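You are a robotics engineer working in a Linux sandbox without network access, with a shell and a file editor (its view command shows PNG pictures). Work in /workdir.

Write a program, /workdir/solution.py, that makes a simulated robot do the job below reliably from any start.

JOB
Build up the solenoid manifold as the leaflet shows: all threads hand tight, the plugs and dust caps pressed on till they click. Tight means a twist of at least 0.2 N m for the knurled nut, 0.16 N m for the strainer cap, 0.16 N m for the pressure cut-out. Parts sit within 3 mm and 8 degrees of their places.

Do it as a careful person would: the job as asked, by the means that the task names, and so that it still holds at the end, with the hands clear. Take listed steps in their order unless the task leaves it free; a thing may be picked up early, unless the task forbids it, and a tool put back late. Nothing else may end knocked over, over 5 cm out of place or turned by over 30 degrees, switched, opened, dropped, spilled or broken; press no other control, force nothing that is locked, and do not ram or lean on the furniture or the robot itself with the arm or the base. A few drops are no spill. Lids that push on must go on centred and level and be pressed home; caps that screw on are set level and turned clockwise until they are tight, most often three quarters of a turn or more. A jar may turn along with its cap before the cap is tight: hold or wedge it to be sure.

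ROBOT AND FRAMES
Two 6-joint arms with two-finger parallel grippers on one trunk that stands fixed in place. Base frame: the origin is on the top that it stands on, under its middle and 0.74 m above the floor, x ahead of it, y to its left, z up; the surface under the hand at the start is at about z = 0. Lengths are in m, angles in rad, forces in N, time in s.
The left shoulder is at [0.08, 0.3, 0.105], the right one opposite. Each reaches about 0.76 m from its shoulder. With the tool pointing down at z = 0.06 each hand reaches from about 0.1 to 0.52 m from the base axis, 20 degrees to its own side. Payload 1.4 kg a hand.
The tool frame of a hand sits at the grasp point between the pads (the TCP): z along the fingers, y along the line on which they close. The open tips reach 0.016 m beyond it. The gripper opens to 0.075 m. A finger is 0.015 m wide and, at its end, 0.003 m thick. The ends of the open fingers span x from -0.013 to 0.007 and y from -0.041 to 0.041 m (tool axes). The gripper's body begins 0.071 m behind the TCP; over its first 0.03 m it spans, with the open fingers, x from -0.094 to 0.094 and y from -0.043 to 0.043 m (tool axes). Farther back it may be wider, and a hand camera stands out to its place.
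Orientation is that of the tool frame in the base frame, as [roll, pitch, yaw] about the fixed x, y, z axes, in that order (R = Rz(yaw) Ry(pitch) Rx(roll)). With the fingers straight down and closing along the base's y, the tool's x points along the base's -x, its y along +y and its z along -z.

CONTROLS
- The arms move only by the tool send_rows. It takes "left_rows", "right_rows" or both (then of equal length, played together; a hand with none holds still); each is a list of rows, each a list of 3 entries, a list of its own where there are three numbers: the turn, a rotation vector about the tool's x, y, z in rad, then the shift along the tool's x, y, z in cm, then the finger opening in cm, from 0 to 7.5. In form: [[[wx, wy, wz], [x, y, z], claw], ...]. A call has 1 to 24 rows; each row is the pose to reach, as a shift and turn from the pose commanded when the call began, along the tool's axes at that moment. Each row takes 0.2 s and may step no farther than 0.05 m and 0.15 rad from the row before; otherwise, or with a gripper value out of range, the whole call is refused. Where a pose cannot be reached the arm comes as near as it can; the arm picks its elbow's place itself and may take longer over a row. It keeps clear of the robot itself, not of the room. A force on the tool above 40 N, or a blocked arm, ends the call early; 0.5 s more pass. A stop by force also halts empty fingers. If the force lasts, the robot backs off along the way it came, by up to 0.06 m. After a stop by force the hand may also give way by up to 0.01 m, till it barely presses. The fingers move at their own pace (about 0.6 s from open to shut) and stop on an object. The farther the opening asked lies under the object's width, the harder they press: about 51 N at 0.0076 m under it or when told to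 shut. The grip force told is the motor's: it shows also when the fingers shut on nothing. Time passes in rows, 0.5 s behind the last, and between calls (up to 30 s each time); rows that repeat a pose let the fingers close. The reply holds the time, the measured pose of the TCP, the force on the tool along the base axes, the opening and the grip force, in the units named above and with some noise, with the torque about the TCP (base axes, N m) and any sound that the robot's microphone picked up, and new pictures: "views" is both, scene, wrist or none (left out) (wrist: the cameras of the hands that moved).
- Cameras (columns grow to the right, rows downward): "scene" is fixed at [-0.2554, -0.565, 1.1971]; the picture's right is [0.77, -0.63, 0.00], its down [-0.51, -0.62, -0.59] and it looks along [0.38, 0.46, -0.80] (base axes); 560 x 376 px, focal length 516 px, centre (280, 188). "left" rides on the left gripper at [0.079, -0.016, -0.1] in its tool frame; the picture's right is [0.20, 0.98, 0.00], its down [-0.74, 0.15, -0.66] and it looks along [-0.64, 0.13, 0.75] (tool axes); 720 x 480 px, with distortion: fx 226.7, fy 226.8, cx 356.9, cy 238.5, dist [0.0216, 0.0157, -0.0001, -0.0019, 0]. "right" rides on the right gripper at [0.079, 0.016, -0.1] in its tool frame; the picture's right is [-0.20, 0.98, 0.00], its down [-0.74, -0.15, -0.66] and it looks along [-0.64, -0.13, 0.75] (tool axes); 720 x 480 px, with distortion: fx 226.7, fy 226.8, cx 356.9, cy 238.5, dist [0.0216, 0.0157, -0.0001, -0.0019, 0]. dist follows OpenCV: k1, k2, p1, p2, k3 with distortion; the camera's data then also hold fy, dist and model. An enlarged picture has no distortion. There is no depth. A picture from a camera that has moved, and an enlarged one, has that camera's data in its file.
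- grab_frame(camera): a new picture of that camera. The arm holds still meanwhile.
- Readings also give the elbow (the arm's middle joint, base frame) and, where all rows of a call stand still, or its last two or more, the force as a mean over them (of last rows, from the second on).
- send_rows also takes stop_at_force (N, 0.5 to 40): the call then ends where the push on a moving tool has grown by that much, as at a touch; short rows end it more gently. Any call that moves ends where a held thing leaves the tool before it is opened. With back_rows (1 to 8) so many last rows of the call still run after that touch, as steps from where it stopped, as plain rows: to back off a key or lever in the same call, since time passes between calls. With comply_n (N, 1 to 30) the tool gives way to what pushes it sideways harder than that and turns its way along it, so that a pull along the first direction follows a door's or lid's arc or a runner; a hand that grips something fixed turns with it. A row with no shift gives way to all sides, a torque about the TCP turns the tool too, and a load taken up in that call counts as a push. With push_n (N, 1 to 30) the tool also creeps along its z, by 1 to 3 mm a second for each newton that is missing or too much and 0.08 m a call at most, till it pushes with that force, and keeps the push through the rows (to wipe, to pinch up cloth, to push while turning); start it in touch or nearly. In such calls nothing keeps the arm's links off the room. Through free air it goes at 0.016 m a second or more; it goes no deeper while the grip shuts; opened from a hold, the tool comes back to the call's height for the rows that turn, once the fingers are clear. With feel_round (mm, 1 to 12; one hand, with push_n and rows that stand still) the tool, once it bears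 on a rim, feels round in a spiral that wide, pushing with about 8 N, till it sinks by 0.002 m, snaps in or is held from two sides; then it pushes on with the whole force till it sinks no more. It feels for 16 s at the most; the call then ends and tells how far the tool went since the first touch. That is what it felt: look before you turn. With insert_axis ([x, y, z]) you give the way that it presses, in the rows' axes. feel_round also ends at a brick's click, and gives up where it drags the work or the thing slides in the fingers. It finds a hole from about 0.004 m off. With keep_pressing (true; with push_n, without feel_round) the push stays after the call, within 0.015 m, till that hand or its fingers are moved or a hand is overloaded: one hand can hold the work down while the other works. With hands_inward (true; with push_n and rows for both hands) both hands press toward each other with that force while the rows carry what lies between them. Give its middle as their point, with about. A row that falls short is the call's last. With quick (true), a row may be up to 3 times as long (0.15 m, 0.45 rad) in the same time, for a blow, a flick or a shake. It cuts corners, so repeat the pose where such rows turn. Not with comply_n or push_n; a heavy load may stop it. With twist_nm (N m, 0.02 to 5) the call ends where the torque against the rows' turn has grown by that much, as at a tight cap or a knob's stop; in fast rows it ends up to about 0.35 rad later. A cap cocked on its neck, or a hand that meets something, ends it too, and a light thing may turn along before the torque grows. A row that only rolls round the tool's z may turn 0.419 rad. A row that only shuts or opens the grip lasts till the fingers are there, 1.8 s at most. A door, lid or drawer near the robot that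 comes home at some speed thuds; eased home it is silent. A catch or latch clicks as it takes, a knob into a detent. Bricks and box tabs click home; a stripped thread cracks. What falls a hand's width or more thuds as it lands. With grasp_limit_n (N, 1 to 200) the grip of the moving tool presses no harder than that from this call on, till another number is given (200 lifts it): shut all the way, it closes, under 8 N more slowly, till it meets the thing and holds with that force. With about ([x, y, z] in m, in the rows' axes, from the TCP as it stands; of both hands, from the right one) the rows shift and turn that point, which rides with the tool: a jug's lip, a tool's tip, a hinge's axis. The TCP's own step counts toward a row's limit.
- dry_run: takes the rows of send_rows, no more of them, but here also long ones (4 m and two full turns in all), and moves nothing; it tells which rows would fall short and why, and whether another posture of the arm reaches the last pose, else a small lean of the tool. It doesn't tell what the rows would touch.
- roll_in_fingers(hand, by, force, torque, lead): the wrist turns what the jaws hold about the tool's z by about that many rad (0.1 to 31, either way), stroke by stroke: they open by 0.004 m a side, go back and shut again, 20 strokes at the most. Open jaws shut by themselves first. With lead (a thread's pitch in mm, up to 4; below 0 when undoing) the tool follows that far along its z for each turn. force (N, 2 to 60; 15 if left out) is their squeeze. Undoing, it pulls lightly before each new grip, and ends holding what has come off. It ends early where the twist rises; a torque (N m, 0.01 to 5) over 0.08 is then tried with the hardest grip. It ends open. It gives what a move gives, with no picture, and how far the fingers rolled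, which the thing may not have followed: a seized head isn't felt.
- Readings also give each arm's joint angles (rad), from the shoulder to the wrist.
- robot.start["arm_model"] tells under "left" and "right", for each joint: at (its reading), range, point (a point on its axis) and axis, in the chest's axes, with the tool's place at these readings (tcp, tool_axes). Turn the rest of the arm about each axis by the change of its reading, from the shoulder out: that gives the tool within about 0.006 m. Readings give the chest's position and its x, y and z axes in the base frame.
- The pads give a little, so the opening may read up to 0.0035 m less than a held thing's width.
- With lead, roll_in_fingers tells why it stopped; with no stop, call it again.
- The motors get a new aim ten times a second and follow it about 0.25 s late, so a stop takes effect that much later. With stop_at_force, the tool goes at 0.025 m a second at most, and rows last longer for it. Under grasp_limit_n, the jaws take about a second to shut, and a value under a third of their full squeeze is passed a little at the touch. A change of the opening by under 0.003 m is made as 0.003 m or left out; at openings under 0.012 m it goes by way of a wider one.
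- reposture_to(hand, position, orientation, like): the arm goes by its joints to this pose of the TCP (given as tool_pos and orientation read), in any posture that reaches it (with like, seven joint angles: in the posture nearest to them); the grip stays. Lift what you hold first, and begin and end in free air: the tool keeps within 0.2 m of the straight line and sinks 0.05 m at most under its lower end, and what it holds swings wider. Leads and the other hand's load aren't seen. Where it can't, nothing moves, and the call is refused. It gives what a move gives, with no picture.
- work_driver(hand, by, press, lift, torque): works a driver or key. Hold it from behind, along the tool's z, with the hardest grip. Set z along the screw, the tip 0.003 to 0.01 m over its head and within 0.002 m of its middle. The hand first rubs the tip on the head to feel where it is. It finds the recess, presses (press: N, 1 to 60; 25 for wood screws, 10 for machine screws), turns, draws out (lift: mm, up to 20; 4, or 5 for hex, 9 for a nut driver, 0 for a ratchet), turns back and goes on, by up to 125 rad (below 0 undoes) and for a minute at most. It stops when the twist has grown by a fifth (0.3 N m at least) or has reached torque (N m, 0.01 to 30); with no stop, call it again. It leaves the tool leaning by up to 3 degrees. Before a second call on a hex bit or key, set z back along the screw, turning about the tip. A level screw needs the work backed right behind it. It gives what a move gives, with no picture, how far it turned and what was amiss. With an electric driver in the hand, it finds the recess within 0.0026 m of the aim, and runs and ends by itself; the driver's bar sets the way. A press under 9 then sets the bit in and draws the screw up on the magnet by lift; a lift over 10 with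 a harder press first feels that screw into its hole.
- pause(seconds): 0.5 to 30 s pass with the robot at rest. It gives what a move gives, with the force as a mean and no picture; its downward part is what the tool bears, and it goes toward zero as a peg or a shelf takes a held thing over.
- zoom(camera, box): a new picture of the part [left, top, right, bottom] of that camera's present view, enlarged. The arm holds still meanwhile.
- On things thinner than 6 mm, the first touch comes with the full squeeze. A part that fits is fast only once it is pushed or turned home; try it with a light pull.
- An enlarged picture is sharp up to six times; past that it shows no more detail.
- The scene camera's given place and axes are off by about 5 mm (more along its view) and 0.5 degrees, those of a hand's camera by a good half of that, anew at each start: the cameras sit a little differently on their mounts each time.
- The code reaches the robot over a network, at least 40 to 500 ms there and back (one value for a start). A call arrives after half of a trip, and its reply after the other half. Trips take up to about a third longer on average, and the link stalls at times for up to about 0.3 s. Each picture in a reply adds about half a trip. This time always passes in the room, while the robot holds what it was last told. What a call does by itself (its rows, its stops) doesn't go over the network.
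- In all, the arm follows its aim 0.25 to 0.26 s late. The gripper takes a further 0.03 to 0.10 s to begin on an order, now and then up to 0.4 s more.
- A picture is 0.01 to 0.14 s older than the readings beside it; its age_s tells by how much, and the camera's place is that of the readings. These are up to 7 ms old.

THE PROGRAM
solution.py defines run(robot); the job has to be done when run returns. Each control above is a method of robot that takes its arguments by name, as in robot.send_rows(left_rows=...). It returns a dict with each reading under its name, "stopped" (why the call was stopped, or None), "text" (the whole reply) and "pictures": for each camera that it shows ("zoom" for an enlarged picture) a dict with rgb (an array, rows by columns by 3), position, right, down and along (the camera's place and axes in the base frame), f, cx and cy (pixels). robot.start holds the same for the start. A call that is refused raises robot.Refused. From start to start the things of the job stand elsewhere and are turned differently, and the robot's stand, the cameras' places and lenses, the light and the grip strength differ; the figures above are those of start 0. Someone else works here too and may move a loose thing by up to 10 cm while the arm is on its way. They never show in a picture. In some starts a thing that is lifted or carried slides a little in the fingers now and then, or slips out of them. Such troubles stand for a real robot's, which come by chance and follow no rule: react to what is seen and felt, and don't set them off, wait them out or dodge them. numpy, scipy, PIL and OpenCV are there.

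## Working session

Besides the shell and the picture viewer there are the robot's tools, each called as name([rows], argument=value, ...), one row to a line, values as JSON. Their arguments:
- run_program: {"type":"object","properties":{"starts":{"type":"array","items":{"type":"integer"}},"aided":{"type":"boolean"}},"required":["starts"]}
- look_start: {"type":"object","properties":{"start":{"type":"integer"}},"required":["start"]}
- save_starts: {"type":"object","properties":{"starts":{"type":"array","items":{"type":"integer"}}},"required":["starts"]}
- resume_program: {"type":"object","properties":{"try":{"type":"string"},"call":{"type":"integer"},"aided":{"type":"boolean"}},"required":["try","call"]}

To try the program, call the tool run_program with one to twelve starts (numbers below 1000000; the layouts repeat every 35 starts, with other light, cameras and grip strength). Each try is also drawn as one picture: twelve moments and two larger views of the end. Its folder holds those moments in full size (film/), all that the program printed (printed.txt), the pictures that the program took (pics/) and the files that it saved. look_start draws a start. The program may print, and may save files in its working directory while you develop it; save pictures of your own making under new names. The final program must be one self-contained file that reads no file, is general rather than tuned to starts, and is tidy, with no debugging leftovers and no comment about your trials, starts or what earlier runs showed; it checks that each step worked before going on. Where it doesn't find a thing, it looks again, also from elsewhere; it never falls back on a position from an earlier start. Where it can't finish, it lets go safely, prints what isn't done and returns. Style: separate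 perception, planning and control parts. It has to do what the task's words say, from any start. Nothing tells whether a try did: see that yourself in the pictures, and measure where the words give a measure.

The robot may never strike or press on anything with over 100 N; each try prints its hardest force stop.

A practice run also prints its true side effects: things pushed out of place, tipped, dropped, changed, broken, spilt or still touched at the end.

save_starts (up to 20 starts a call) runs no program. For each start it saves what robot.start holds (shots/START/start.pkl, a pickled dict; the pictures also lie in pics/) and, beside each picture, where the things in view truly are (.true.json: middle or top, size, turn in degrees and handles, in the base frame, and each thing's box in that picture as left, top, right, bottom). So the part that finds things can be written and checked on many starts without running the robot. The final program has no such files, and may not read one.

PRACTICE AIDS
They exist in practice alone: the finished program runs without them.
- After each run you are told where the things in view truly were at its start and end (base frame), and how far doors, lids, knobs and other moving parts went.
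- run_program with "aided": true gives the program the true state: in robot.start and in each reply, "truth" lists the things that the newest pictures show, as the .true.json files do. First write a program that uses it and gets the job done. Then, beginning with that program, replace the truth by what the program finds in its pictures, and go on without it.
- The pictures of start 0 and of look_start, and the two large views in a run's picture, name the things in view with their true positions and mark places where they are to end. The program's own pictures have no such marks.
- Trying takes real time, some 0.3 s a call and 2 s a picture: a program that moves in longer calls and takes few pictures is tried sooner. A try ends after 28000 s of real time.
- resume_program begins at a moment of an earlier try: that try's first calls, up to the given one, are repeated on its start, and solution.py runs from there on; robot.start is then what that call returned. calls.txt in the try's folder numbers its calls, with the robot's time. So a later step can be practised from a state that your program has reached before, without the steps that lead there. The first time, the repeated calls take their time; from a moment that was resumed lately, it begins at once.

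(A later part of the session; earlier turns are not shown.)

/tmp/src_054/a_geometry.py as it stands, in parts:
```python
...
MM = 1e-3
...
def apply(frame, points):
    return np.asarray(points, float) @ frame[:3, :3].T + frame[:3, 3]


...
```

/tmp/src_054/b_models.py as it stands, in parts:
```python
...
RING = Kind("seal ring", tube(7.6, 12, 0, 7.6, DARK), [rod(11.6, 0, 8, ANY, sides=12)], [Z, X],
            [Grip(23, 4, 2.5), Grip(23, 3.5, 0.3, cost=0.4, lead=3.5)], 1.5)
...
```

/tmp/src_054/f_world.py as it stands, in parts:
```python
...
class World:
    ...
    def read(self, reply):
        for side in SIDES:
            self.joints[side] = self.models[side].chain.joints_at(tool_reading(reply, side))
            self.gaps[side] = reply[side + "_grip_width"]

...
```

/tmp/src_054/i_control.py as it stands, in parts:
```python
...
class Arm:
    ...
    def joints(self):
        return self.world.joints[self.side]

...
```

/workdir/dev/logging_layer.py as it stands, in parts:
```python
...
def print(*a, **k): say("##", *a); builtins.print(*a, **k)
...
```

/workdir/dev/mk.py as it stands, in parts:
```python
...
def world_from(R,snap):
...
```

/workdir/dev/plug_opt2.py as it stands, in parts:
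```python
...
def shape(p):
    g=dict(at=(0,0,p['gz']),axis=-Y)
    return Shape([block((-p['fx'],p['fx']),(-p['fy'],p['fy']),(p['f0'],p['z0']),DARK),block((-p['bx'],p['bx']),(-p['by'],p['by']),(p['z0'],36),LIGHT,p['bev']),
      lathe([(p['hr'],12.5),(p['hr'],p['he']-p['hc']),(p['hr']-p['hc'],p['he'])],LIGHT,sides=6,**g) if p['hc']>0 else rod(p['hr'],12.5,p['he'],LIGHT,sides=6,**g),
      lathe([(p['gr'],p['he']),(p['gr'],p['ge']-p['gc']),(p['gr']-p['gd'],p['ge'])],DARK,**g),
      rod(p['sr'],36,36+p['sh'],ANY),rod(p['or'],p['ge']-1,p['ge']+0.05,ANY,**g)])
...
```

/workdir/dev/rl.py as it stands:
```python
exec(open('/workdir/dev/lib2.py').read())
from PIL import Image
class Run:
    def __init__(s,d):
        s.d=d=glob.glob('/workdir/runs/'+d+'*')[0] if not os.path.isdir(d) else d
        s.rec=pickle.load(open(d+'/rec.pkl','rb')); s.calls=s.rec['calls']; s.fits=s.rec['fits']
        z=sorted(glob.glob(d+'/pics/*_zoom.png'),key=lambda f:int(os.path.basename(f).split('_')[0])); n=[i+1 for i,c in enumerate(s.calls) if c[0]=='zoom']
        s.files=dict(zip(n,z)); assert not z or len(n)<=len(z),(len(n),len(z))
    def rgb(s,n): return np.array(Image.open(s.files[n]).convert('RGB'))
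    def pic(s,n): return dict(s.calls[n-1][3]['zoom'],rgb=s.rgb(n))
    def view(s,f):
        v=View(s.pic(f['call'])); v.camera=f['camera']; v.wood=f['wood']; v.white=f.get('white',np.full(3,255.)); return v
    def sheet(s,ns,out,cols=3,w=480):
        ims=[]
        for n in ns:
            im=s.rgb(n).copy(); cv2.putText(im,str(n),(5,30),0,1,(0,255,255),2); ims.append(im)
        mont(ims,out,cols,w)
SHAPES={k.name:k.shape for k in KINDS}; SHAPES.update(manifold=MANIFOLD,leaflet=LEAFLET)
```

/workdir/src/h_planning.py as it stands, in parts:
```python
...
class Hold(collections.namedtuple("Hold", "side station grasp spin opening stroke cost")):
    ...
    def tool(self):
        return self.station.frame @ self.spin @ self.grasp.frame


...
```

run_program(starts=[32,67,102,133], aided=true)

```text
start 32: the program crashed; ended at 439 s after 270 calls; force stops 0; side effects: vm seal is still touched; picture: runs/056_start32/film.png
truly, at the start (base frame, m): seal ring middle [0.154, 0.612, 0.004], turned -129.0 degrees; valve coil middle [0.206, 0.479, 0.02], turned 28.0 degrees; valve coil middle [0.235, 0.39, 0.02], turned 93.0 degrees; seal ring middle [0.426, 0.526, 0.004], turned -165.0 degrees; valve coil middle [0.51, 0.421, 0.02], turned -110.0 degrees; mesh strainer middle [0.475, 0.133, 0.024], turned 91.0 degrees; knurled nut middle [0.176, 0.217, 0.008], turned -7.0 degrees; coil plug middle [0.416, -0.293, 0.013], turned -141.0 degrees; knurled nut middle [0.446, -0.02, 0.008], turned 42.0 degrees; coil plug middle [0.135, -0.163, 0.013], turned 138.0 degrees; knurled nut middle [0.503, -0.168, 0.008], turned 86.0 degrees; coil plug middle [0.189, -0.121, 0.013], turned -66.0 degrees; strainer cap middle [0.281, 0.308, 0.014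], turned 54.0 degrees; pressure cut-out middle [0.272, 0.155, 0.013], turned 171.0 degrees; dust cap middle [0.439, 0.081, 0.008], turned 93.0 degrees; dust cap middle [0.36, -0.106, 0.008], turned -162.0 degrees
truly, at the end (base frame, m): seal ring middle [0.154, 0.612, 0.004], turned -129.0 degrees; seal ring middle [0.317, 0.53, 0.012], turned -1.0 degrees; valve coil middle [0.235, 0.39, 0.02], turned 93.0 degrees; seal ring middle [0.426, 0.526, 0.004], turned -165.0 degrees; valve coil middle [0.51, 0.421, 0.02], turned -110.0 degrees; mesh strainer middle [0.475, 0.133, 0.024], turned 91.0 degrees; knurled nut middle [0.176, 0.217, 0.008], turned -7.0 degrees; coil plug middle [0.416, -0.293, 0.013], turned -141.0 degrees; knurled nut middle [0.446, -0.02, 0.008], turned 42.0 degrees; coil plug middle [0.135, -0.163, 0.013], turned 138.0 degrees; coil plug middle [0.189, -0.121, 0.013], turned -66.0 degrees; strainer cap middle [0.281, 0.308, 0.014], turned 54.0 degrees; pressure cut-out middle [0.272, 0.155, 0.013], turned 171.0 degrees; dust cap middle [0.439, 0.081, 0.008], turned 93.0 degrees; dust cap middle [0.36, -0.106, 0.008], turned -162.0 degrees; spray can middle [0.698, 0.621, 0.1], turned -90.0 degrees
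prepared 138s missing []
rake seal ring [113. 380.   4.] [55. 83.  0.] call 94 181s
rake seal ring [114. 380.   4.] [39. 58.  0.] call 98 199s
Traceback (most recent call last):
  File "solution.py", line 2960, in run
    print("ring", job.do(STEPS[5]), "%.0fs" % spy.clock, [(t["name"], t["centre"]) for t in spy.truth if t["name"] == "seal ring"])
                  ~~~~~~^^^^^^^^^^
  File "solution.py", line 2901, in g
    t = time.process_time(); r = f(self, *a, **k)
                                 ~^^^^^^^^^^^^^^^
  File "solution.py", line 2791, in do
    if hold := handler.bring(part, step):
               ~~~~~~~~~~~~~^^^^^^^^^^^^
  File "solution.py", line 2598, in bring
    self.arms[hold.side].rise(HOVER)
    ~~~~~~~~~~~~~~~~~~~~~~~~~^^^^^^^
  File "solution.py", line 2162, in rise
    self.glide(tools[reached - 1], rests=1)
    ~~~~~~~~~~^^^^^^^^^^^^^^^^^^^^^^^^^^^^^
  File "solution.py", line 2901, in g
    t = time.process_time(); r = f(self, *a, **k)
                                 ~^^^^^^^^^^^^^^^
  File "solution.py", line 2143, in glide
    self.follow([nudged(start, share * way) for share in np.linspace(0, 1, 12)[1:]], pace, rests)
    ~~~~~~~~~~~^^^^^^^^^^^^^^^^^^^^^^^^^^^^^^^^^^^^^^^^^^^^^^^^^^^^^^^^^^^^^^^^^^^^^^^^^^^^^^^^^^
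  File "solution.py", line 2137, in follow
    self.send(np.r_[rows, rows[[-1] * rests]], **options)
    ~~~~~~~~~^^^^^^^^^^^^^^^^^^^^^^^^^^^^^^^^^^^^^^^^^^^^
  File "solution.py", line 2900, in g
    if before: before(self, *a, **k)
               ~~~~~~^^^^^^^^^^^^^^^
  File "solution.py", line 2954, in watch
    if spy.clock > 470 or time.time() - began > 900: raise PartialTestOver("out of test time")
                                                     ^^^^^^^^^^^^^^^^^^^^^^^^^^^^^^^^^^^^^^^^^
<run_path>.PartialTestOver: out of test time

start 67: the program crashed; ended at 348 s after 177 calls; force stops 0; side effects: none; picture: runs/056_start67/film.png
truly, at the start (base frame, m): seal ring middle [0.154, 0.612, 0.004], turned -129.0 degrees; valve coil middle [0.206, 0.479, 0.02], turned 28.0 degrees; valve coil middle [0.235, 0.39, 0.02], turned 93.0 degrees; seal ring middle [0.426, 0.526, 0.004], turned -165.0 degrees; valve coil middle [0.51, 0.421, 0.02], turned -110.0 degrees; mesh strainer middle [0.475, 0.133, 0.024], turned 91.0 degrees; knurled nut middle [0.176, 0.217, 0.008], turned -7.0 degrees; coil plug middle [0.416, -0.293, 0.013], turned -141.0 degrees; knurled nut middle [0.446, -0.02, 0.008], turned 42.0 degrees; coil plug middle [0.135, -0.163, 0.013], turned 138.0 degrees; knurled nut middle [0.503, -0.168, 0.008], turned 86.0 degrees; coil plug middle [0.189, -0.121, 0.013], turned -66.0 degrees; strainer cap middle [0.281, 0.308, 0.014], turned 54.0 degrees; pressure cut-out middle [0.272, 0.155, 0.013], turned 171.0 degrees; dust cap middle [0.439, 0.081, 0.008], turned 93.0 degrees; dust cap middle [0.36, -0.106, 0.008], turned -162.0 degrees
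truly, at the end (base frame, m): seal ring middle [0.154, 0.612, 0.004], turned -129.0 degrees; valve coil middle [0.206, 0.479, 0.02], turned 28.0 degrees; seal ring middle [0.333, 0.228, 0.052], turned 30.0 degrees; valve coil middle [0.235, 0.39, 0.02], turned 93.0 degrees; seal ring middle [0.426, 0.526, 0.004], turned -165.0 degrees; valve coil middle [0.51, 0.421, 0.02], turned -110.0 degrees; mesh strainer middle [0.475, 0.133, 0.024], turned 91.0 degrees; knurled nut middle [0.176, 0.217, 0.008], turned -7.0 degrees; coil plug middle [0.416, -0.293, 0.013], turned -141.0 degrees; knurled nut middle [0.446, -0.02, 0.008], turned 42.0 degrees; coil plug middle [0.135, -0.163, 0.013], turned 138.0 degrees; strainer cap middle [0.281, 0.308, 0.014], turned 54.0 degrees; pressure cut-out middle [0.272, 0.155, 0.013], turned 171.0 degrees; dust cap middle [0.439, 0.081, 0.008], turned 93.0 degrees; leaflet middle [0.602, 0.087, 0.133], turned -94.0 degrees; plug holder middle [0.269, -0.16, 0.011], turned -96.0 degrees
prepared 173s missing []
rake seal ring [111. 383.   4.] [52. 85.  0.] call 117 224s
rake seal ring [110. 382.   4.] [52. 85.  0.] call 121 241s
rake seal ring [110. 382.   4.] [52. 85.  0.] call 125 258s
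rake seal ring [110. 382.   4.] [36. 60.  0.] call 129 275s
ring True 348s [('seal ring', [0.154, 0.612, 0.004]), ('seal ring', [0.333, 0.228, 0.052]), ('seal ring', [0.426, 0.526, 0.004])]
Traceback (most recent call last):
  File "solution.py", line 2972, in run
    raise PartialTestOver("this build only tests one step")
<run_path>.PartialTestOver: this build only tests one step

start 102: the program crashed; ended at 451 s after 244 calls; force stops 0; side effects: none; picture: runs/056_start102/film.png
truly, at the start (base frame, m): seal ring middle [0.154, 0.612, 0.004], turned -129.0 degrees; valve coil middle [0.206, 0.479, 0.02], turned 28.0 degrees; valve coil middle [0.235, 0.39, 0.02], turned 93.0 degrees; seal ring middle [0.426, 0.526, 0.004], turned -165.0 degrees; valve coil middle [0.51, 0.421, 0.02], turned -110.0 degrees; mesh strainer middle [0.475, 0.133, 0.024], turned 91.0 degrees; knurled nut middle [0.176, 0.217, 0.008], turned -7.0 degrees; coil plug middle [0.416, -0.293, 0.013], turned -141.0 degrees; knurled nut middle [0.446, -0.02, 0.008], turned 42.0 degrees; coil plug middle [0.135, -0.163, 0.013], turned 138.0 degrees; knurled nut middle [0.503, -0.168, 0.008], turned 86.0 degrees; coil plug middle [0.189, -0.121, 0.013], turned -66.0 degrees; strainer cap middle [0.281, 0.308, 0.014], turned 54.0 degrees; pressure cut-out middle [0.272, 0.155, 0.013], turned 171.0 degrees; dust cap middle [0.439, 0.081, 0.008], turned 93.0 degrees; dust cap middle [0.36, -0.106, 0.008], turned -162.0 degrees
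truly, at the end (base frame, m): valve coil middle [0.207, 0.479, 0.02], turned 28.0 degrees; seal ring middle [0.16, 0.31, 0.012], turned -56.0 degrees; valve coil middle [0.235, 0.39, 0.02], turned 93.0 degrees; seal ring middle [0.426, 0.526, 0.004], turned -165.0 degrees; valve coil middle [0.51, 0.421, 0.02], turned -110.0 degrees; mesh strainer middle [0.475, 0.133, 0.024], turned 91.0 degrees; knurled nut middle [0.176, 0.217, 0.008], turned -7.0 degrees; knurled nut middle [0.446, -0.02, 0.008], turned 42.0 degrees; coil plug middle [0.135, -0.163, 0.013], turned 138.0 degrees; knurled nut middle [0.503, -0.168, 0.008], turned 86.0 degrees; coil plug middle [0.189, -0.121, 0.013], turned -66.0 degrees; strainer cap middle [0.281, 0.308, 0.014], turned 54.0 degrees; pressure cut-out middle [0.272, 0.155, 0.013], turned 171.0 degrees; dust cap middle [0.439, 0.081, 0.008], turned 93.0 degrees; plug holder middle [0.269, -0.16, 0.011], turned -96.0 degrees
ode
  File "solution.py", line 2960, in run
    print("ring", job.do(STEPS[5]), "%.0fs" % spy.clock, [(t["name"], t["centre"]) for t in spy.truth if t["name"] == "seal ring"])
                  ~~~~~~^^^^^^^^^^
  File "solution.py", line 2901, in g
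    t = time.process_time(); r = f(self, *a, **k)
                                 ~^^^^^^^^^^^^^^^
  File "solution.py", line 2804, in do
    handler.empty_hands()
    ~~~~~~~~~~~~~~~~~~~^^
  File "solution.py", line 2730, in empty_hands
    self.clear(part)
    ~~~~~~~~~~^^^^^^
  File "solution.py", line 2901, in g
    t = time.process_time(); r = f(self, *a, **k)
                                 ~^^^^^^^^^^^^^^^
  File "solution.py", line 2725, in clear
    if part.parent is None or self.bring(part, None):
                              ~~~~~~~~~~^^^^^^^^^^^^
  File "solution.py", line 2590, in bring
    self.scout.inspect(part, hold)
    ~~~~~~~~~~~~~~~~~~^^^^^^^^^^^^
  File "solution.py", line 2901, in g
    t = time.process_time(); r = f(self, *a, **k)
                                 ~^^^^^^^^^^^^^^^
  File "solution.py", line 2475, in inspect
    if hold and self.look_with(hold.side, middle, self.NEAR, self.arms[hold.side].joints_for(hold.tool)[0], part):
                ~~~~~~~~~~~~~~^^^^^^^^^^^^^^^^^^^^^^^^^^^^^^^^^^^^^^^^^^^^^^^^^^^^^^^^^^^^^^^^^^^^^^^^^^^^^^^^^^^
  File "solution.py", line 2384, in look_with
    self.arm(side).travel(joints, WIDEST)
    ~~~~~~~~~~~~~~~~~~~~~^^^^^^^^^^^^^^^^
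  File "solution.py", line 2901, in g
    t = time.process_time(); r = f(self, *a, **k)
                                 ~^^^^^^^^^^^^^^^
  File "solution.py", line 2130, in travel
    self.send(np.r_[self.rows_along(postures, np.clip(1.5 * room[1:], 0.012, 0.07)), [goal]],
    ~~~~~~~~~^^^^^^^^^^^^^^^^^^^^^^^^^^^^^^^^^^^^^^^^^^^^^^^^^^^^^^^^^^^^^^^^^^^^^^^^^^^^^^^^
              **({} if opening is None else {"grasp_limit_n": self.FULL_GRIP}))
              ^^^^^^^^^^^^^^^^^^^^^^^^^^^^^^^^^^^^^^^^^^^^^^^^^^^^^^^^^^^^^^^^^
  File "solution.py", line 2900, in g
    if before: before(self, *a, **k)
               ~~~~~~^^^^^^^^^^^^^^^
  File "solution.py", line 2954, in watch
    if spy.clock > 470 or time.time() - began > 900: raise PartialTestOver("out of test time")
                                                     ^^^^^^^^^^^^^^^^^^^^^^^^^^^^^^^^^^^^^^^^^
<run_path>.PartialTestOver: out of test time

start 133: the program crashed; ended at 172 s after 93 calls; force stops 0; side effects: none; picture: runs/056_start133/film.png
truly, at the start (base frame, m): seal ring middle [0.287, 0.303, 0.004], turned 123.0 degrees; valve coil middle [0.408, 0.332, 0.02], turned 67.0 degrees; seal ring middle [0.414, 0.609, 0.004], turned 167.0 degrees; valve coil middle [0.646, 0.443, 0.02], turned -174.0 degrees; seal ring middle [0.481, 0.395, 0.004], turned -119.0 degrees; valve coil middle [0.717, 0.595, 0.02], turned 156.0 degrees; mesh strainer middle [0.499, 0.615, 0.024], turned -23.0 degrees; knurled nut middle [0.233, 0.206, 0.008], turned 54.0 degrees; coil plug middle [0.151, 0.034, 0.015], turned 133.0 degrees; knurled nut middle [0.252, 0.137, 0.008], turned -15.0 degrees; coil plug middle [0.343, 0.197, 0.015], turned 137.0 degrees; knurled nut middle [-0.005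, 0.097, 0.008], turned -148.0 degrees; coil plug middle [0.021, -0.084, 0.013], turned 93.0 degrees; strainer cap middle [0.739, 0.346, 0.014], turned 55.0 degrees; pressure cut-out middle [0.517, 0.156, 0.013], turned -161.0 degrees; dust cap middle [0.291, -0.054, 0.008], turned -33.0 degrees
truly, at the end (base frame, m): seal ring middle [0.287, 0.303, 0.004], turned 123.0 degrees; valve coil middle [0.408, 0.332, 0.02], turned 67.0 degrees; seal ring middle [0.414, 0.609, 0.004], turned 167.0 degrees; valve coil middle [0.646, 0.443, 0.02], turned -174.0 degrees; seal ring middle [0.481, 0.395, 0.004], turned -119.0 degrees; valve coil middle [0.626, 0.555, 0.02], turned 153.0 degrees; mesh strainer middle [0.499, 0.615, 0.024], turned -23.0 degrees; knurled nut middle [0.233, 0.206, 0.008], turned 54.0 degrees; knurled nut middle [0.252, 0.137, 0.008], turned -15.0 degrees; coil plug middle [0.343, 0.197, 0.015], turned 137.0 degrees; knurled nut middle [-0.005, 0.097, 0.008], turned -148.0 degrees; coil plug middle [0.021, -0.084, 0.013], turned 93.0 degrees; strainer cap middle [0.672, 0.346, 0.014], turned 51.0 degrees; pressure cut-out middle [0.517, 0.156, 0.013], turned -161.0 degrees; flux tub middle [0.351, -0.612, 0.03], turned 39.0 degrees; spray can middle [0.427, -0.547, 0.1], turned 53.0 degrees
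prepared 54s missing []
rake strainer cap [743. 344.  13.] [-70.  -4.   0.] call 67 54s
strainer cap [675. 347.  13.]
rake red coil [719. 593.  20.] [-91. -41.   0.] call 79 136s
red coil [629. 552.  20.]
Traceback (most recent call last):
  File "solution.py", line 2972, in run
    raise PartialTestOver("this build only tests one step")
<run_path>.PartialTestOver: this build only tests one step
```

```bash
cd /workdir && cp /tmp/final_candidate_2.py solution.py; for s in 32 67 102; do echo "=== $s"; sed -n '/#### step/,$p' runs/056_start$s/log.txt | grep -E "TROUBLE|^==|^##|plan|out of reach|SEATED" | cut -c1-330 | head -36; done
```

```text
=== 32
#### step 6 seal ring 138s
  plan seal ring cpu 3.1 l(0.114 0.380) t0 o3 c10.3 | l(0.333 0.229) t0 o4 c1.1
== inspect seal ring [114.  379.6   3.8] 138s
  plan seal ring cpu 3.1 l(0.113 0.380) t0 o3 c9.8 | l(0.333 0.229) t0 o4 c1.1
== grasp seal ring [113.3 380.2   3.9] 154s
[89 159s] send l 8 {'grasp_limit_n': 50} gap 29.3 g 0.1 F [0.4, 0.9, 0.7] T [0.02, 0.05, 0.0]  left hand out of reach, approached as far as the arm can: row 6 (row 6: the arm would meet the robot's body; short by 0.012 m and 0.017 rad)
!! TROUBLE the arm fell short < send < travel < grasp < bring < do < run < <module> < _run_code < _run_module_as_main
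  plan seal ring cpu 2.8 l(0.113 0.380) t0 o3 c9.4 | l(0.333 0.229) t0 o4 c1.1
== inspect seal ring [113.3 380.2   3.9] 159s
  plan seal ring cpu 2.8 l(0.114 0.380) t0 o3 c10.2 | l(0.333 0.229) t0 o4 c1.1
== grasp seal ring [114.1 380.    3.8] 166s
[92 174s] send l 18 {'grasp_limit_n': 50} gap 28.5 g 0.1 F [2.1, 1.9, 1.8] T [0.01, -0.02, -0.01]  left hand out of reach, approached as far as the arm can: row 15 (row 15: the arm would meet the robot's body; short by 0.006 m and 0.017 rad)
!! TROUBLE the arm fell short < send < travel < grasp < bring < do < run < <module> < _run_code < _run_module_as_main
  plan seal ring cpu 3.3 l(0.114 0.384) t0 o9 c14.8 | l(0.336 0.229) t0 o4 c1.6
== inspect seal ring [114.1 380.    3.8] 174s
  plan seal ring cpu 3.1 l(0.113 0.384) t0 o9 c14.6 | l(0.336 0.229) t0 o4 c1.6
## rake seal ring [113. 380.   4.] [55. 83.  0.] call 94 181s
[96 191s] send l 17  gap 74.9 g 0.0 F [1.7, 1.4, 1.2] T [-0.05, -0.05, -0.03]  left hand out of reach, approached as far as the arm can: row 16 (row 16: the arm would meet the robot's body; short by 0.009 m and 0.017 rad)
!! TROUBLE the arm fell short < send < travel < draw < bring < do < run < <module> < _run_code < _run_module_as_main
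  plan seal ring cpu 3.3 l(0.113 0.384) t0 o9 c15.0 | l(0.336 0.229) t0 o4 c1.6
== inspect seal ring [113.4 380.2   3.8] 191s
  plan seal ring cpu 3.2 l(0.114 0.383) t0 o3 c14.5 | l(0.336 0.229) t0 o4 c1.6
## rake seal ring [114. 380.   4.] [39. 58.  0.] call 98 199s
== search {} ['seal ring']
== searched; missing []
  plan seal ring cpu 2.1 l(0.128 0.403) t21 o3 c7.5 | l(0.249 0.242) t15 o9 c0.9 | r(0.249 0.224) t-52 o9 c1.5 | r(0.153 0.036) t37 o9 c1.9 | l(0.144 0.045) t0 o9 c0.3 | l(0.333 0.229) t0 o4 c1.2
== inspect seal ring [124.  395.4  11.8] 222s
  plan seal ring cpu 2.3 l(0.128 0.403) t21 o3 c7.2 | l(0.249 0.242) t15 o9 c0.9 | r(0.249 0.224) t-52 o9 c1.5 | r(0.153 0.036) t37 o9 c1.9 | l(0.144 0.045) t0 o9 c0.3 | l(0.333 0.229) t0 o4 c1.2
== grasp seal ring [124.  395.5  11.8] 237s
!! TROUBLE stopped in row 3 (left hand): the held thing left the tool; the commanded pose is now the measured o < send < follow < glide < rise < bring < do < run < <module> < _run_code < _run_module_as_main
== clear seal ring [123.2 394.9  36. ] 256s
== search {} ['seal ring']
== searched; missing []
  plan seal ring cpu 1.4 l(0.125 0.402) t21 o3 c7.8 | l(0.084 0.492) t14 o9 c0.8
== inspect seal ring [121.9 395.1  11.9] 268s
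  plan seal ring cpu 1.5 l(0.127 0.400) t21 o3 c7.4 | l(0.084 0.492) t14 o9 c0.8
=== 67
#### step 6 seal ring 173s
  plan seal ring cpu 3.5 l(0.111 0.384) t0 o9 c15.9 | l(0.337 0.229) t0 o4 c1.5
== inspect seal ring [111.  380.7   3.8] 173s
  plan seal ring cpu 2.8 l(0.111 0.385) t0 o3 c10.1 | l(0.333 0.229) t0 o4 c1.0
== grasp seal ring [111.5 384.7   3.8] 195s
[112 203s] send l 19 {'grasp_limit_n': 50} gap 29.3 g 0.1 F [2.2, 0.3, 0.3] T [0.03, -0.02, 0.06]  left hand out of reach, approached as far as the arm can: row 17 (row 17: the arm would meet the robot's body; short by 0.018 m and 0.035 rad)
!! TROUBLE the arm fell short < send < travel < grasp < bring < do < run < <module> < _run_code < _run_module_as_main
  plan seal ring cpu 2.9 l(0.111 0.385) t0 o3 c9.5 | l(0.333 0.229) t0 o4 c1.0
== inspect seal ring [111.5 384.7   3.8] 203s
  plan seal ring cpu 2.8 l(0.111 0.384) t0 o3 c10.5 | l(0.333 0.229) t0 o4 c1.0
== grasp seal ring [110.9 383.8   3.8] 210s
[115 216s] send l 17 {'grasp_limit_n': 50} gap 29.4 g 0.1 F [2.6, 1.2, 2.5] T [0.0, 0.0, 0.01]  left hand out of reach, approached as far as the arm can: row 14 (row 14: the arm would meet the robot's body; short by 0.006 m and 0.017 rad)
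!! TROUBLE the arm fell short < send < travel < grasp < bring < do < run < <module> < _run_code < _run_module_as_main
  plan seal ring cpu 3.4 l(0.111 0.387) t0 o3 c15.5 | l(0.337 0.229) t0 o4 c1.5
== inspect seal ring [110.9 383.8   3.8] 216s
  plan seal ring cpu 3.3 l(0.111 0.387) t0 o3 c15.5 | l(0.337 0.229) t0 o4 c1.5
## rake seal ring [111. 383.   4.] [52. 85.  0.] call 117 224s
[119 233s] send l 17  gap 75.0 g 0.1 F [2.3, 0.7, 1.9] T [-0.08, 0.0, 0.02]  left hand out of reach, approached as far as the arm can: row 15 (row 15: the arm would meet the robot's body; short by 0.006 m and 0.0 rad)
!! TROUBLE the arm fell short < send < travel < draw < bring < do < run < <module> < _run_code < _run_module_as_main
  plan seal ring cpu 3.2 l(0.111 0.387) t0 o3 c15.7 | l(0.337 0.229) t0 o4 c1.5
== inspect seal ring [110.7 383.2   3.8] 233s
  plan seal ring cpu 3.2 l(0.110 0.386) t0 o3 c15.7 | l(0.337 0.229) t0 o4 c1.5
## rake seal ring [110. 382.   4.] [52. 85.  0.] call 121 241s
[123 250s] send l 17  gap 75.0 g 0.0 F [2.2, 0.1, 0.9] T [-0.05, 0.01, 0.0]  left hand out of reach, approached as far as the arm can: row 15 (row 15: the arm would meet the robot's body; short by 0.007 m and 0.017 rad)
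!! TROUBLE the arm fell short < send < travel < draw < bring < do < run < <module> < _run_code < _run_module_as_main
  plan seal ring cpu 3.3 l(0.110 0.386) t0 o3 c15.9 | l(0.337 0.229) t0 o4 c1.5
== inspect seal ring [110.5 382.5   3.8] 250s
  plan seal ring cpu 3.3 l(0.110 0.386) t0 o3 c15.8 | l(0.337 0.229) t0 o4 c1.5
## rake seal ring [110. 382.   4.] [52. 85.  0.] call 125 258s
[127 267s] send l 17  gap 75.0 g 0.1 F [4.2, 0.4, 2.4] T [-0.06, 0.05, 0.04]  left hand out of reach, approached as far as the arm can: row 15 (row 15: the arm would meet the robot's body; short by 0.007 m and 0.0 rad)
!! TROUBLE the arm fell short < send < travel < draw < bring < do < run < <module> < _run_code < _run_module_as_main
  plan seal ring cpu 3.3 l(0.110 0.386) t0 o3 c16.0 | l(0.337 0.229) t0 o4 c1.5
== inspect seal ring [110.1 382.2   3.8] 267s
  plan seal ring cpu 3.3 l(0.110 0.386) t0 o3 c15.8 | l(0.337 0.229) t0 o4 c1.5
## rake seal ring [110. 382.   4.] [36. 60.  0.] call 129 275s
== search {} ['seal ring']
=== 102
#### step 6 seal ring 118s
  plan seal ring cpu 3.1 l(0.116 0.381) t0 o3 c9.9 | l(0.337 0.229) t0 o4 c1.5
== inspect seal ring [113.  380.6   3.8] 118s
  plan seal ring cpu 2.8 l(0.116 0.382) t0 o3 c9.3 | l(0.334 0.229) t0 o4 c1.1
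== grasp seal ring [115.6 381.6   3.8] 130s
[72 137s] send l 18 {'grasp_limit_n': 50} gap 29.3 g 0.0 F [1.4, 0.5, 2.2] T [-0.05, 0.02, -0.01]  left hand out of reach, approached as far as the arm can: row 16 (row 16: the arm would meet the robot's body; short by 0.011 m and 0.017 rad)
!! TROUBLE the arm fell short < send < travel < grasp < bring < do < run < <module> < _run_code < _run_module_as_main
  plan seal ring cpu 3.0 l(0.116 0.382) t0 o3 c8.8 | l(0.334 0.229) t0 o4 c1.1
== inspect seal ring [115.6 381.6   3.8] 137s
  plan seal ring cpu 3.6 l(0.117 0.384) t0 o9 c14.1 | l(0.337 0.229) t0 o4 c1.6
== grasp seal ring [116.6 380.9   3.8] 142s
[75 151s] send l 22 {'grasp_limit_n': 50} gap 40.9 g 0.1 F [1.7, 0.8, 0.7] T [0.01, -0.01, 0.06]  left hand out of reach, approached as far as the arm can: row 21 (row 21: the arm would meet the robot's body; short by 0.006 m and 0.017 rad)
!! TROUBLE the arm fell short < send < travel < grasp < bring < do < run < <module> < _run_code < _run_module_as_main
  plan seal ring cpu 3.5 l(0.117 0.384) t0 o9 c13.5 | l(0.337 0.229) t0 o4 c1.6
== inspect seal ring [116.6 380.9   3.8] 151s
  plan seal ring cpu 2.9 l(0.116 0.381) t0 o3 c9.6 | l(0.334 0.229) t0 o4 c1.1
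## rake seal ring [116. 381.   4.] [40. 58.  0.] call 77 156s
== search {} ['seal ring']
== searched; missing []
  plan seal ring cpu 2.0 l(0.128 0.400) t16 o5 c5.2 | l(0.249 0.232) t7 o9 c0.4 | r(0.249 0.224) t-52 o9 c1.5 | r(0.153 0.036) t37 o9 c1.9 | l(0.144 0.045) t0 o9 c0.3 | l(0.334 0.229) t0 o4 c1.1
== inspect seal ring [127.6 396.1  11.8] 179s
  plan seal ring cpu 2.1 l(0.128 0.400) t16 o5 c4.9 | l(0.249 0.232) t7 o9 c0.4 | r(0.249 0.224) t-52 o9 c1.5 | r(0.153 0.036) t37 o9 c1.9 | l(0.144 0.045) t0 o9 c0.3 | l(0.334 0.229) t0 o4 c1.1
== grasp seal ring [127.4 396.4  11.8] 188s
[101 201s] send l 4  gap 32.5 g 0.0 F [0.2, -1.2, 1.2] T [-0.01, 0.06, 0.04]  left hand out of reach, approached as far as the arm can: row 2 (row 2: the arm would meet the robot's body; short by 0.005 m and 0.0 rad)
!! TROUBLE the arm fell short < send < follow < glide < settle < grasp < bring < do < run < <module> < _run_code < _run_module_as_main
  plan seal ring cpu 2.0 l(0.126 0.400) t16 o3 c5.1 | l(0.249 0.232) t7 o9 c0.4 | r(0.249 0.224) t-52 o9 c1.5 | r(0.153 0.036) t37 o9 c1.9 | l(0.144 0.045) t0 o9 c0.3 | l(0.334 0.230) t0 o4 c1.1
== inspect seal ring [125.9 396.2  11.8] 204s
  plan seal ring cpu 2.1 l(0.126 0.400) t16 o3 c5.2 | l(0.249 0.232) t7 o9 c0.4 | r(0.249 0.224) t-52 o9 c1.5 | r(0.153 0.036) t37 o9 c1.9 | l(0.144 0.045) t0 o9 c0.3 | l(0.334 0.230) t0 o4 c1.1
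== grasp seal ring [126.3 396.   11.8] 209s
[111 219s] send l 5  gap 29.0 g 0.0 F [-0.7, 0.2, -0.5] T [-0.02, 0.01, 0.07]  left hand out of reach, approached as far as the arm can: row 3 (row 3: the arm would meet the robot's body; short by 0.008 m and 0.0 rad)
!! TROUBLE the arm fell short < send < follow < glide < settle < grasp < bring < do < run < <module> < _run_code < _run_module_as_main
  plan seal ring cpu 2.4 
  plan seal ring cpu 2.1 l(0.126 0.400) t16 o3 c5.3 | l(0.249 0.232) t7 o9 c0.4 | r(0.249 0.224) t-52 o9 c1.5 | r(0.153 0.036) t37 o9 c1.9 | l(0.144 0.045) t0 o9 c0.3 | l(0.334 0.230) t0 o4 c1.1
== inspect seal ring [125.7 395.6  11.8] 222s
  plan seal ring cpu 2.6 
  plan seal ring cpu 2.1 l(0.126 0.400) t16 o5 c5.3 | l(0.249 0.232) t7 o9 c0.4 | r(0.249 0.224) t-52 o9 c1.5 | r(0.153 0.036) t37 o9 c1.9 | l(0.144 0.045) t0 o9 c0.3 | l(0.334 0.230) t0 o4 c1.1
```

```bash
cd /workdir && cat > /tmp/a.py <<'E'
exec(open('/workdir/dev/mk.py').read())
for s,c in ((32,98),(67,129),(102,77)):
    R=Run('/workdir/runs/056_start%d'%s); snap=[x for x in R.rec['snaps'] if x['call']>c][0]; nxt=[x for x in R.rec['fits'] if x['call']==snap['call']][-1]
    w=world_from(R,snap); m=w.models['left']; ring=apply(nxt['frame'],RING.shape.middle); print(s,'ring',(ring/MM).round(1),nxt['shape'],round(nxt['quality'],2))
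    for n in range(c+1,c+12):
        name,kw,r,_=R.calls[n-1]
        if name!='send_rows': print(n,name); continue
        w.read(r); T=m.tool(w.joints['left']).frame
        tips=sorted([apply(T,np.array([1,y,15.8])*MM) for y in (-39,39)],key=lambda p:p[1])
        print(n,len(kw['left_rows']),'tip',((tips[0]-ring*(1,1,0))/MM).round(1),'other z %.1f'%(tips[1][2]/MM),'z',T[:3,2].round(2),'x',T[:3,0].round(2),'F',r['left_contact_force'])
E
timeout 60 python3 /tmp/a.py; sed -n '/call 129/,$p' runs/056_start67/log.txt | grep -E "TROUBLE|^==|^##" | cut -c1-110 | head -8; for s in 32 102; do echo == $s; sed -n '/#### step/,$p' runs/056_start$s/log.txt | grep -E "TROUBLE|^== (grasp|set_d|clear)|^##" | cut -c1-100 | tail -n +8 | head -26; done
```

```text
32 ring [111.1 380.7   4.3] seal ring 0.86
99 1 tip [ 40.4 -10.8  75.2] other z 75.2 z [ 0.    0.01 -1.  ] x [-0.26 -0.97 -0.01] F [0.8, -0.3, 1.1]
100 14 tip [ 0.9 -1.5 36.8] other z 39.8 z [-0.17 -0.01 -0.99] x [-0.95 -0.26  0.17] F [1.2, -0.1, 1.4]
101 zoom
102 5 tip [-1.2 -1.3 12.4] other z 15.5 z [-0.18 -0.01 -0.98] x [-0.95 -0.26  0.17] F [-0.6, -0.4, 0.3]
103 3 tip [-0.2 -0.4 10.4] other z 13.3 z [-0.18 -0.01 -0.98] x [-0.95 -0.26  0.18] F [0.0, -0.2, 0.8]
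104 5 tip [4.6 1.8 4.4] other z 8.2 z [-0.16  0.01 -0.99] x [-0.95 -0.26  0.16] F [0.1, 2.0, 6.0]
105 17 tip [41.7 52.9 -1.5] other z 0.6 z [-0.16 -0.02 -0.99] x [-0.95 -0.26  0.16] F [0.0, -1.2, -0.7]
106 8 tip [40.3 57.4 47. ] other z 50.6 z [-0.17  0.   -0.98] x [-0.95 -0.26  0.17] F [-0.3, -0.9, -1.0]
107 5 tip [ 59.5  22.8 123.1] other z 123.3 z [-0.01 -0.   -1.  ] x [-0.87 -0.49  0.01] F [-0.2, 0.1, -0.3]
108 zoom
109 zoom
67 ring [110.3 385.    3.8] seal ring 0.82
130 1 tip [ 35.5 -10.7 108.1] other z 108.1 z [ 0.    0.01 -1.  ] x [-0.26 -0.97 -0.01] F [0.8, -0.6, 0.6]
131 14 tip [ 0.5 -4.1 35.3] other z 38.2 z [-0.17 -0.01 -0.98] x [-0.95 -0.26  0.17] F [-0.3, -0.1, 0.5]
132 zoom
133 5 tip [ 1.1 -2.  10.4] other z 13.7 z [-0.17 -0.   -0.98] x [-0.95 -0.26  0.17] F [0.0, -1.1, 1.1]
134 3 tip [ 0.6 -1.8  9.6] other z 12.7 z [-0.18 -0.01 -0.98] x [-0.95 -0.26  0.18] F [0.3, -1.0, -1.0]
135 3 tip [ 0.6 -0.7  9.4] other z 12.4 z [-0.18 -0.01 -0.98] x [-0.95 -0.25  0.17] F [1.3, -0.7, 0.4]
136 5 tip [ 2.4 -0.5  8.1] other z 11.7 z [-0.17  0.   -0.99] x [-0.95 -0.25  0.16] F [1.0, 2.1, 8.2]
137 17 tip [27.4 43.2  7.9] other z 7.5 z [-0.21 -0.06 -0.98] x [-0.94 -0.25  0.22] F [-1.7, -3.1, 2.7]
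138 8 tip [37.5 60.4 48.6] other z 52.6 z [-0.18  0.01 -0.98] x [-0.95 -0.26  0.17] F [0.2, -0.3, -1.2]
139 5 tip [ 55.3  23.8 121.8] other z 121.9 z [-0.01 -0.   -1.  ] x [-0.87 -0.5   0.01] F [-1.6, -1.4, -2.7]
140 zoom
102 ring [115.8 382.5   3.7] seal ring 0.87
78 1 tip [ 37.3 -13.8  75.3] other z 75.7 z [-0.01 -0.   -1.  ] x [-0.26 -0.97  0.01] F [-0.8, -0.2, -0.6]
79 14 tip [ 1.7 -2.7 36.3] other z 39.4 z [-0.17 -0.   -0.99] x [-0.95 -0.26  0.17] F [1.3, 1.1, 0.5]
80 zoom
81 5 tip [ 0.9  0.4 11.3] other z 15.1 z [-0.17  0.01 -0.99] x [-0.95 -0.25  0.16] F [-0.4, -0.2, 1.0]
82 3 tip [-0.5 -1.  10. ] other z 13.2 z [-0.18 -0.   -0.98] x [-0.95 -0.26  0.17] F [-1.2, 0.9, 1.2]
83 3 tip [ 0.  -0.7  9.3] other z 12.4 z [-0.18 -0.01 -0.98] x [-0.95 -0.26  0.17] F [-0.4, -1.6, 0.6]
84 5 tip [3.9 2.1 4.5] other z 8.1 z [-0.17  0.   -0.99] x [-0.95 -0.26  0.16] F [1.5, 1.2, 5.0]
85 17 tip [41.9 54.3 -1.7] other z 0.7 z [-0.16 -0.01 -0.99] x [-0.95 -0.26  0.16] F [-1.7, -1.7, 0.6]
86 8 tip [41.1 58.  46.8] other z 50.1 z [-0.18 -0.   -0.98] x [-0.95 -0.26  0.17] F [-0.2, -1.4, -1.1]
87 5 tip [ 58.3  23.6 121.8] other z 122.6 z [-0.01  0.01 -1.  ] x [-0.87 -0.49  0.01] F [0.1, 0.8, -0.7]
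88 zoom
## rake seal ring [110. 382.   4.] [36. 60.  0.] call 129 275s
== search {} ['seal ring']
== searched; missing []
== inspect seal ring [147.3 433.8   3.8] 297s
== grasp seal ring [150.  433.1   3.8] 306s
== carry seal ring [149.  433.   44.1] 319s
== fit_on seal ring [329.9 227.6 118.1] 322s
== looks_seated seal ring [332.6 230.1  51.9] 348s
== 32
## rake seal ring [114. 380.   4.] [39. 58.  0.] call 98 199s
== grasp seal ring [124.  395.5  11.8] 237s
!! TROUBLE stopped in row 3 (left hand): the held thing left the tool; the commanded pose is now the
== clear seal ring [123.2 394.9  36. ] 256s
== grasp seal ring [123.1 393.3  11.8] 273s
!! TROUBLE stopped in row 3 (left hand): the held thing left the tool; the commanded pose is now the
== grasp seal ring [122.1 392.1  11.8] 307s
!! TROUBLE stopped in row 3 (left hand): the held thing left the tool; the commanded pose is now the
== grasp seal ring [121.2 392.7  11.8] 348s
== set_down seal ring [ 78.7 482.   55.7] 373s
== grasp seal ring [ 81.3 488.9  11.8] 384s
== set_down seal ring [309.4 530.   56.2] 408s
== grasp seal ring [311.4 532.2  11.2] 420s
== 102
!! TROUBLE the arm fell short < send < follow < glide < settle < grasp < bring < do < run < <module>
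== grasp seal ring [126.3 396.   11.8] 209s
!! TROUBLE the arm fell short < send < follow < glide < settle < grasp < bring < do < run < <module>
== grasp seal ring [125.7 395.8  11.8] 229s
!! TROUBLE the arm fell short < send < follow < glide < settle < grasp < bring < do < run < <module>
== grasp seal ring [124.8 395.   11.8] 255s
!! TROUBLE the arm fell short < send < follow < glide < settle < grasp < bring < do < run < <module>
== grasp seal ring [125.9 394.3  11.8] 279s
!! TROUBLE the arm fell short < send < follow < glide < settle < grasp < bring < do < run < <module>
== grasp seal ring [124.6 395.   11.8] 304s
!! TROUBLE stopped in row 3 (left hand): the held thing left the tool; the commanded pose is now the
== clear seal ring [123.7 393.3  33.8] 325s
== grasp seal ring [125.9 394.9  11.8] 421s
!! TROUBLE stopped in row 6 (left hand): the held thing left the tool; the commanded pose is now the
```

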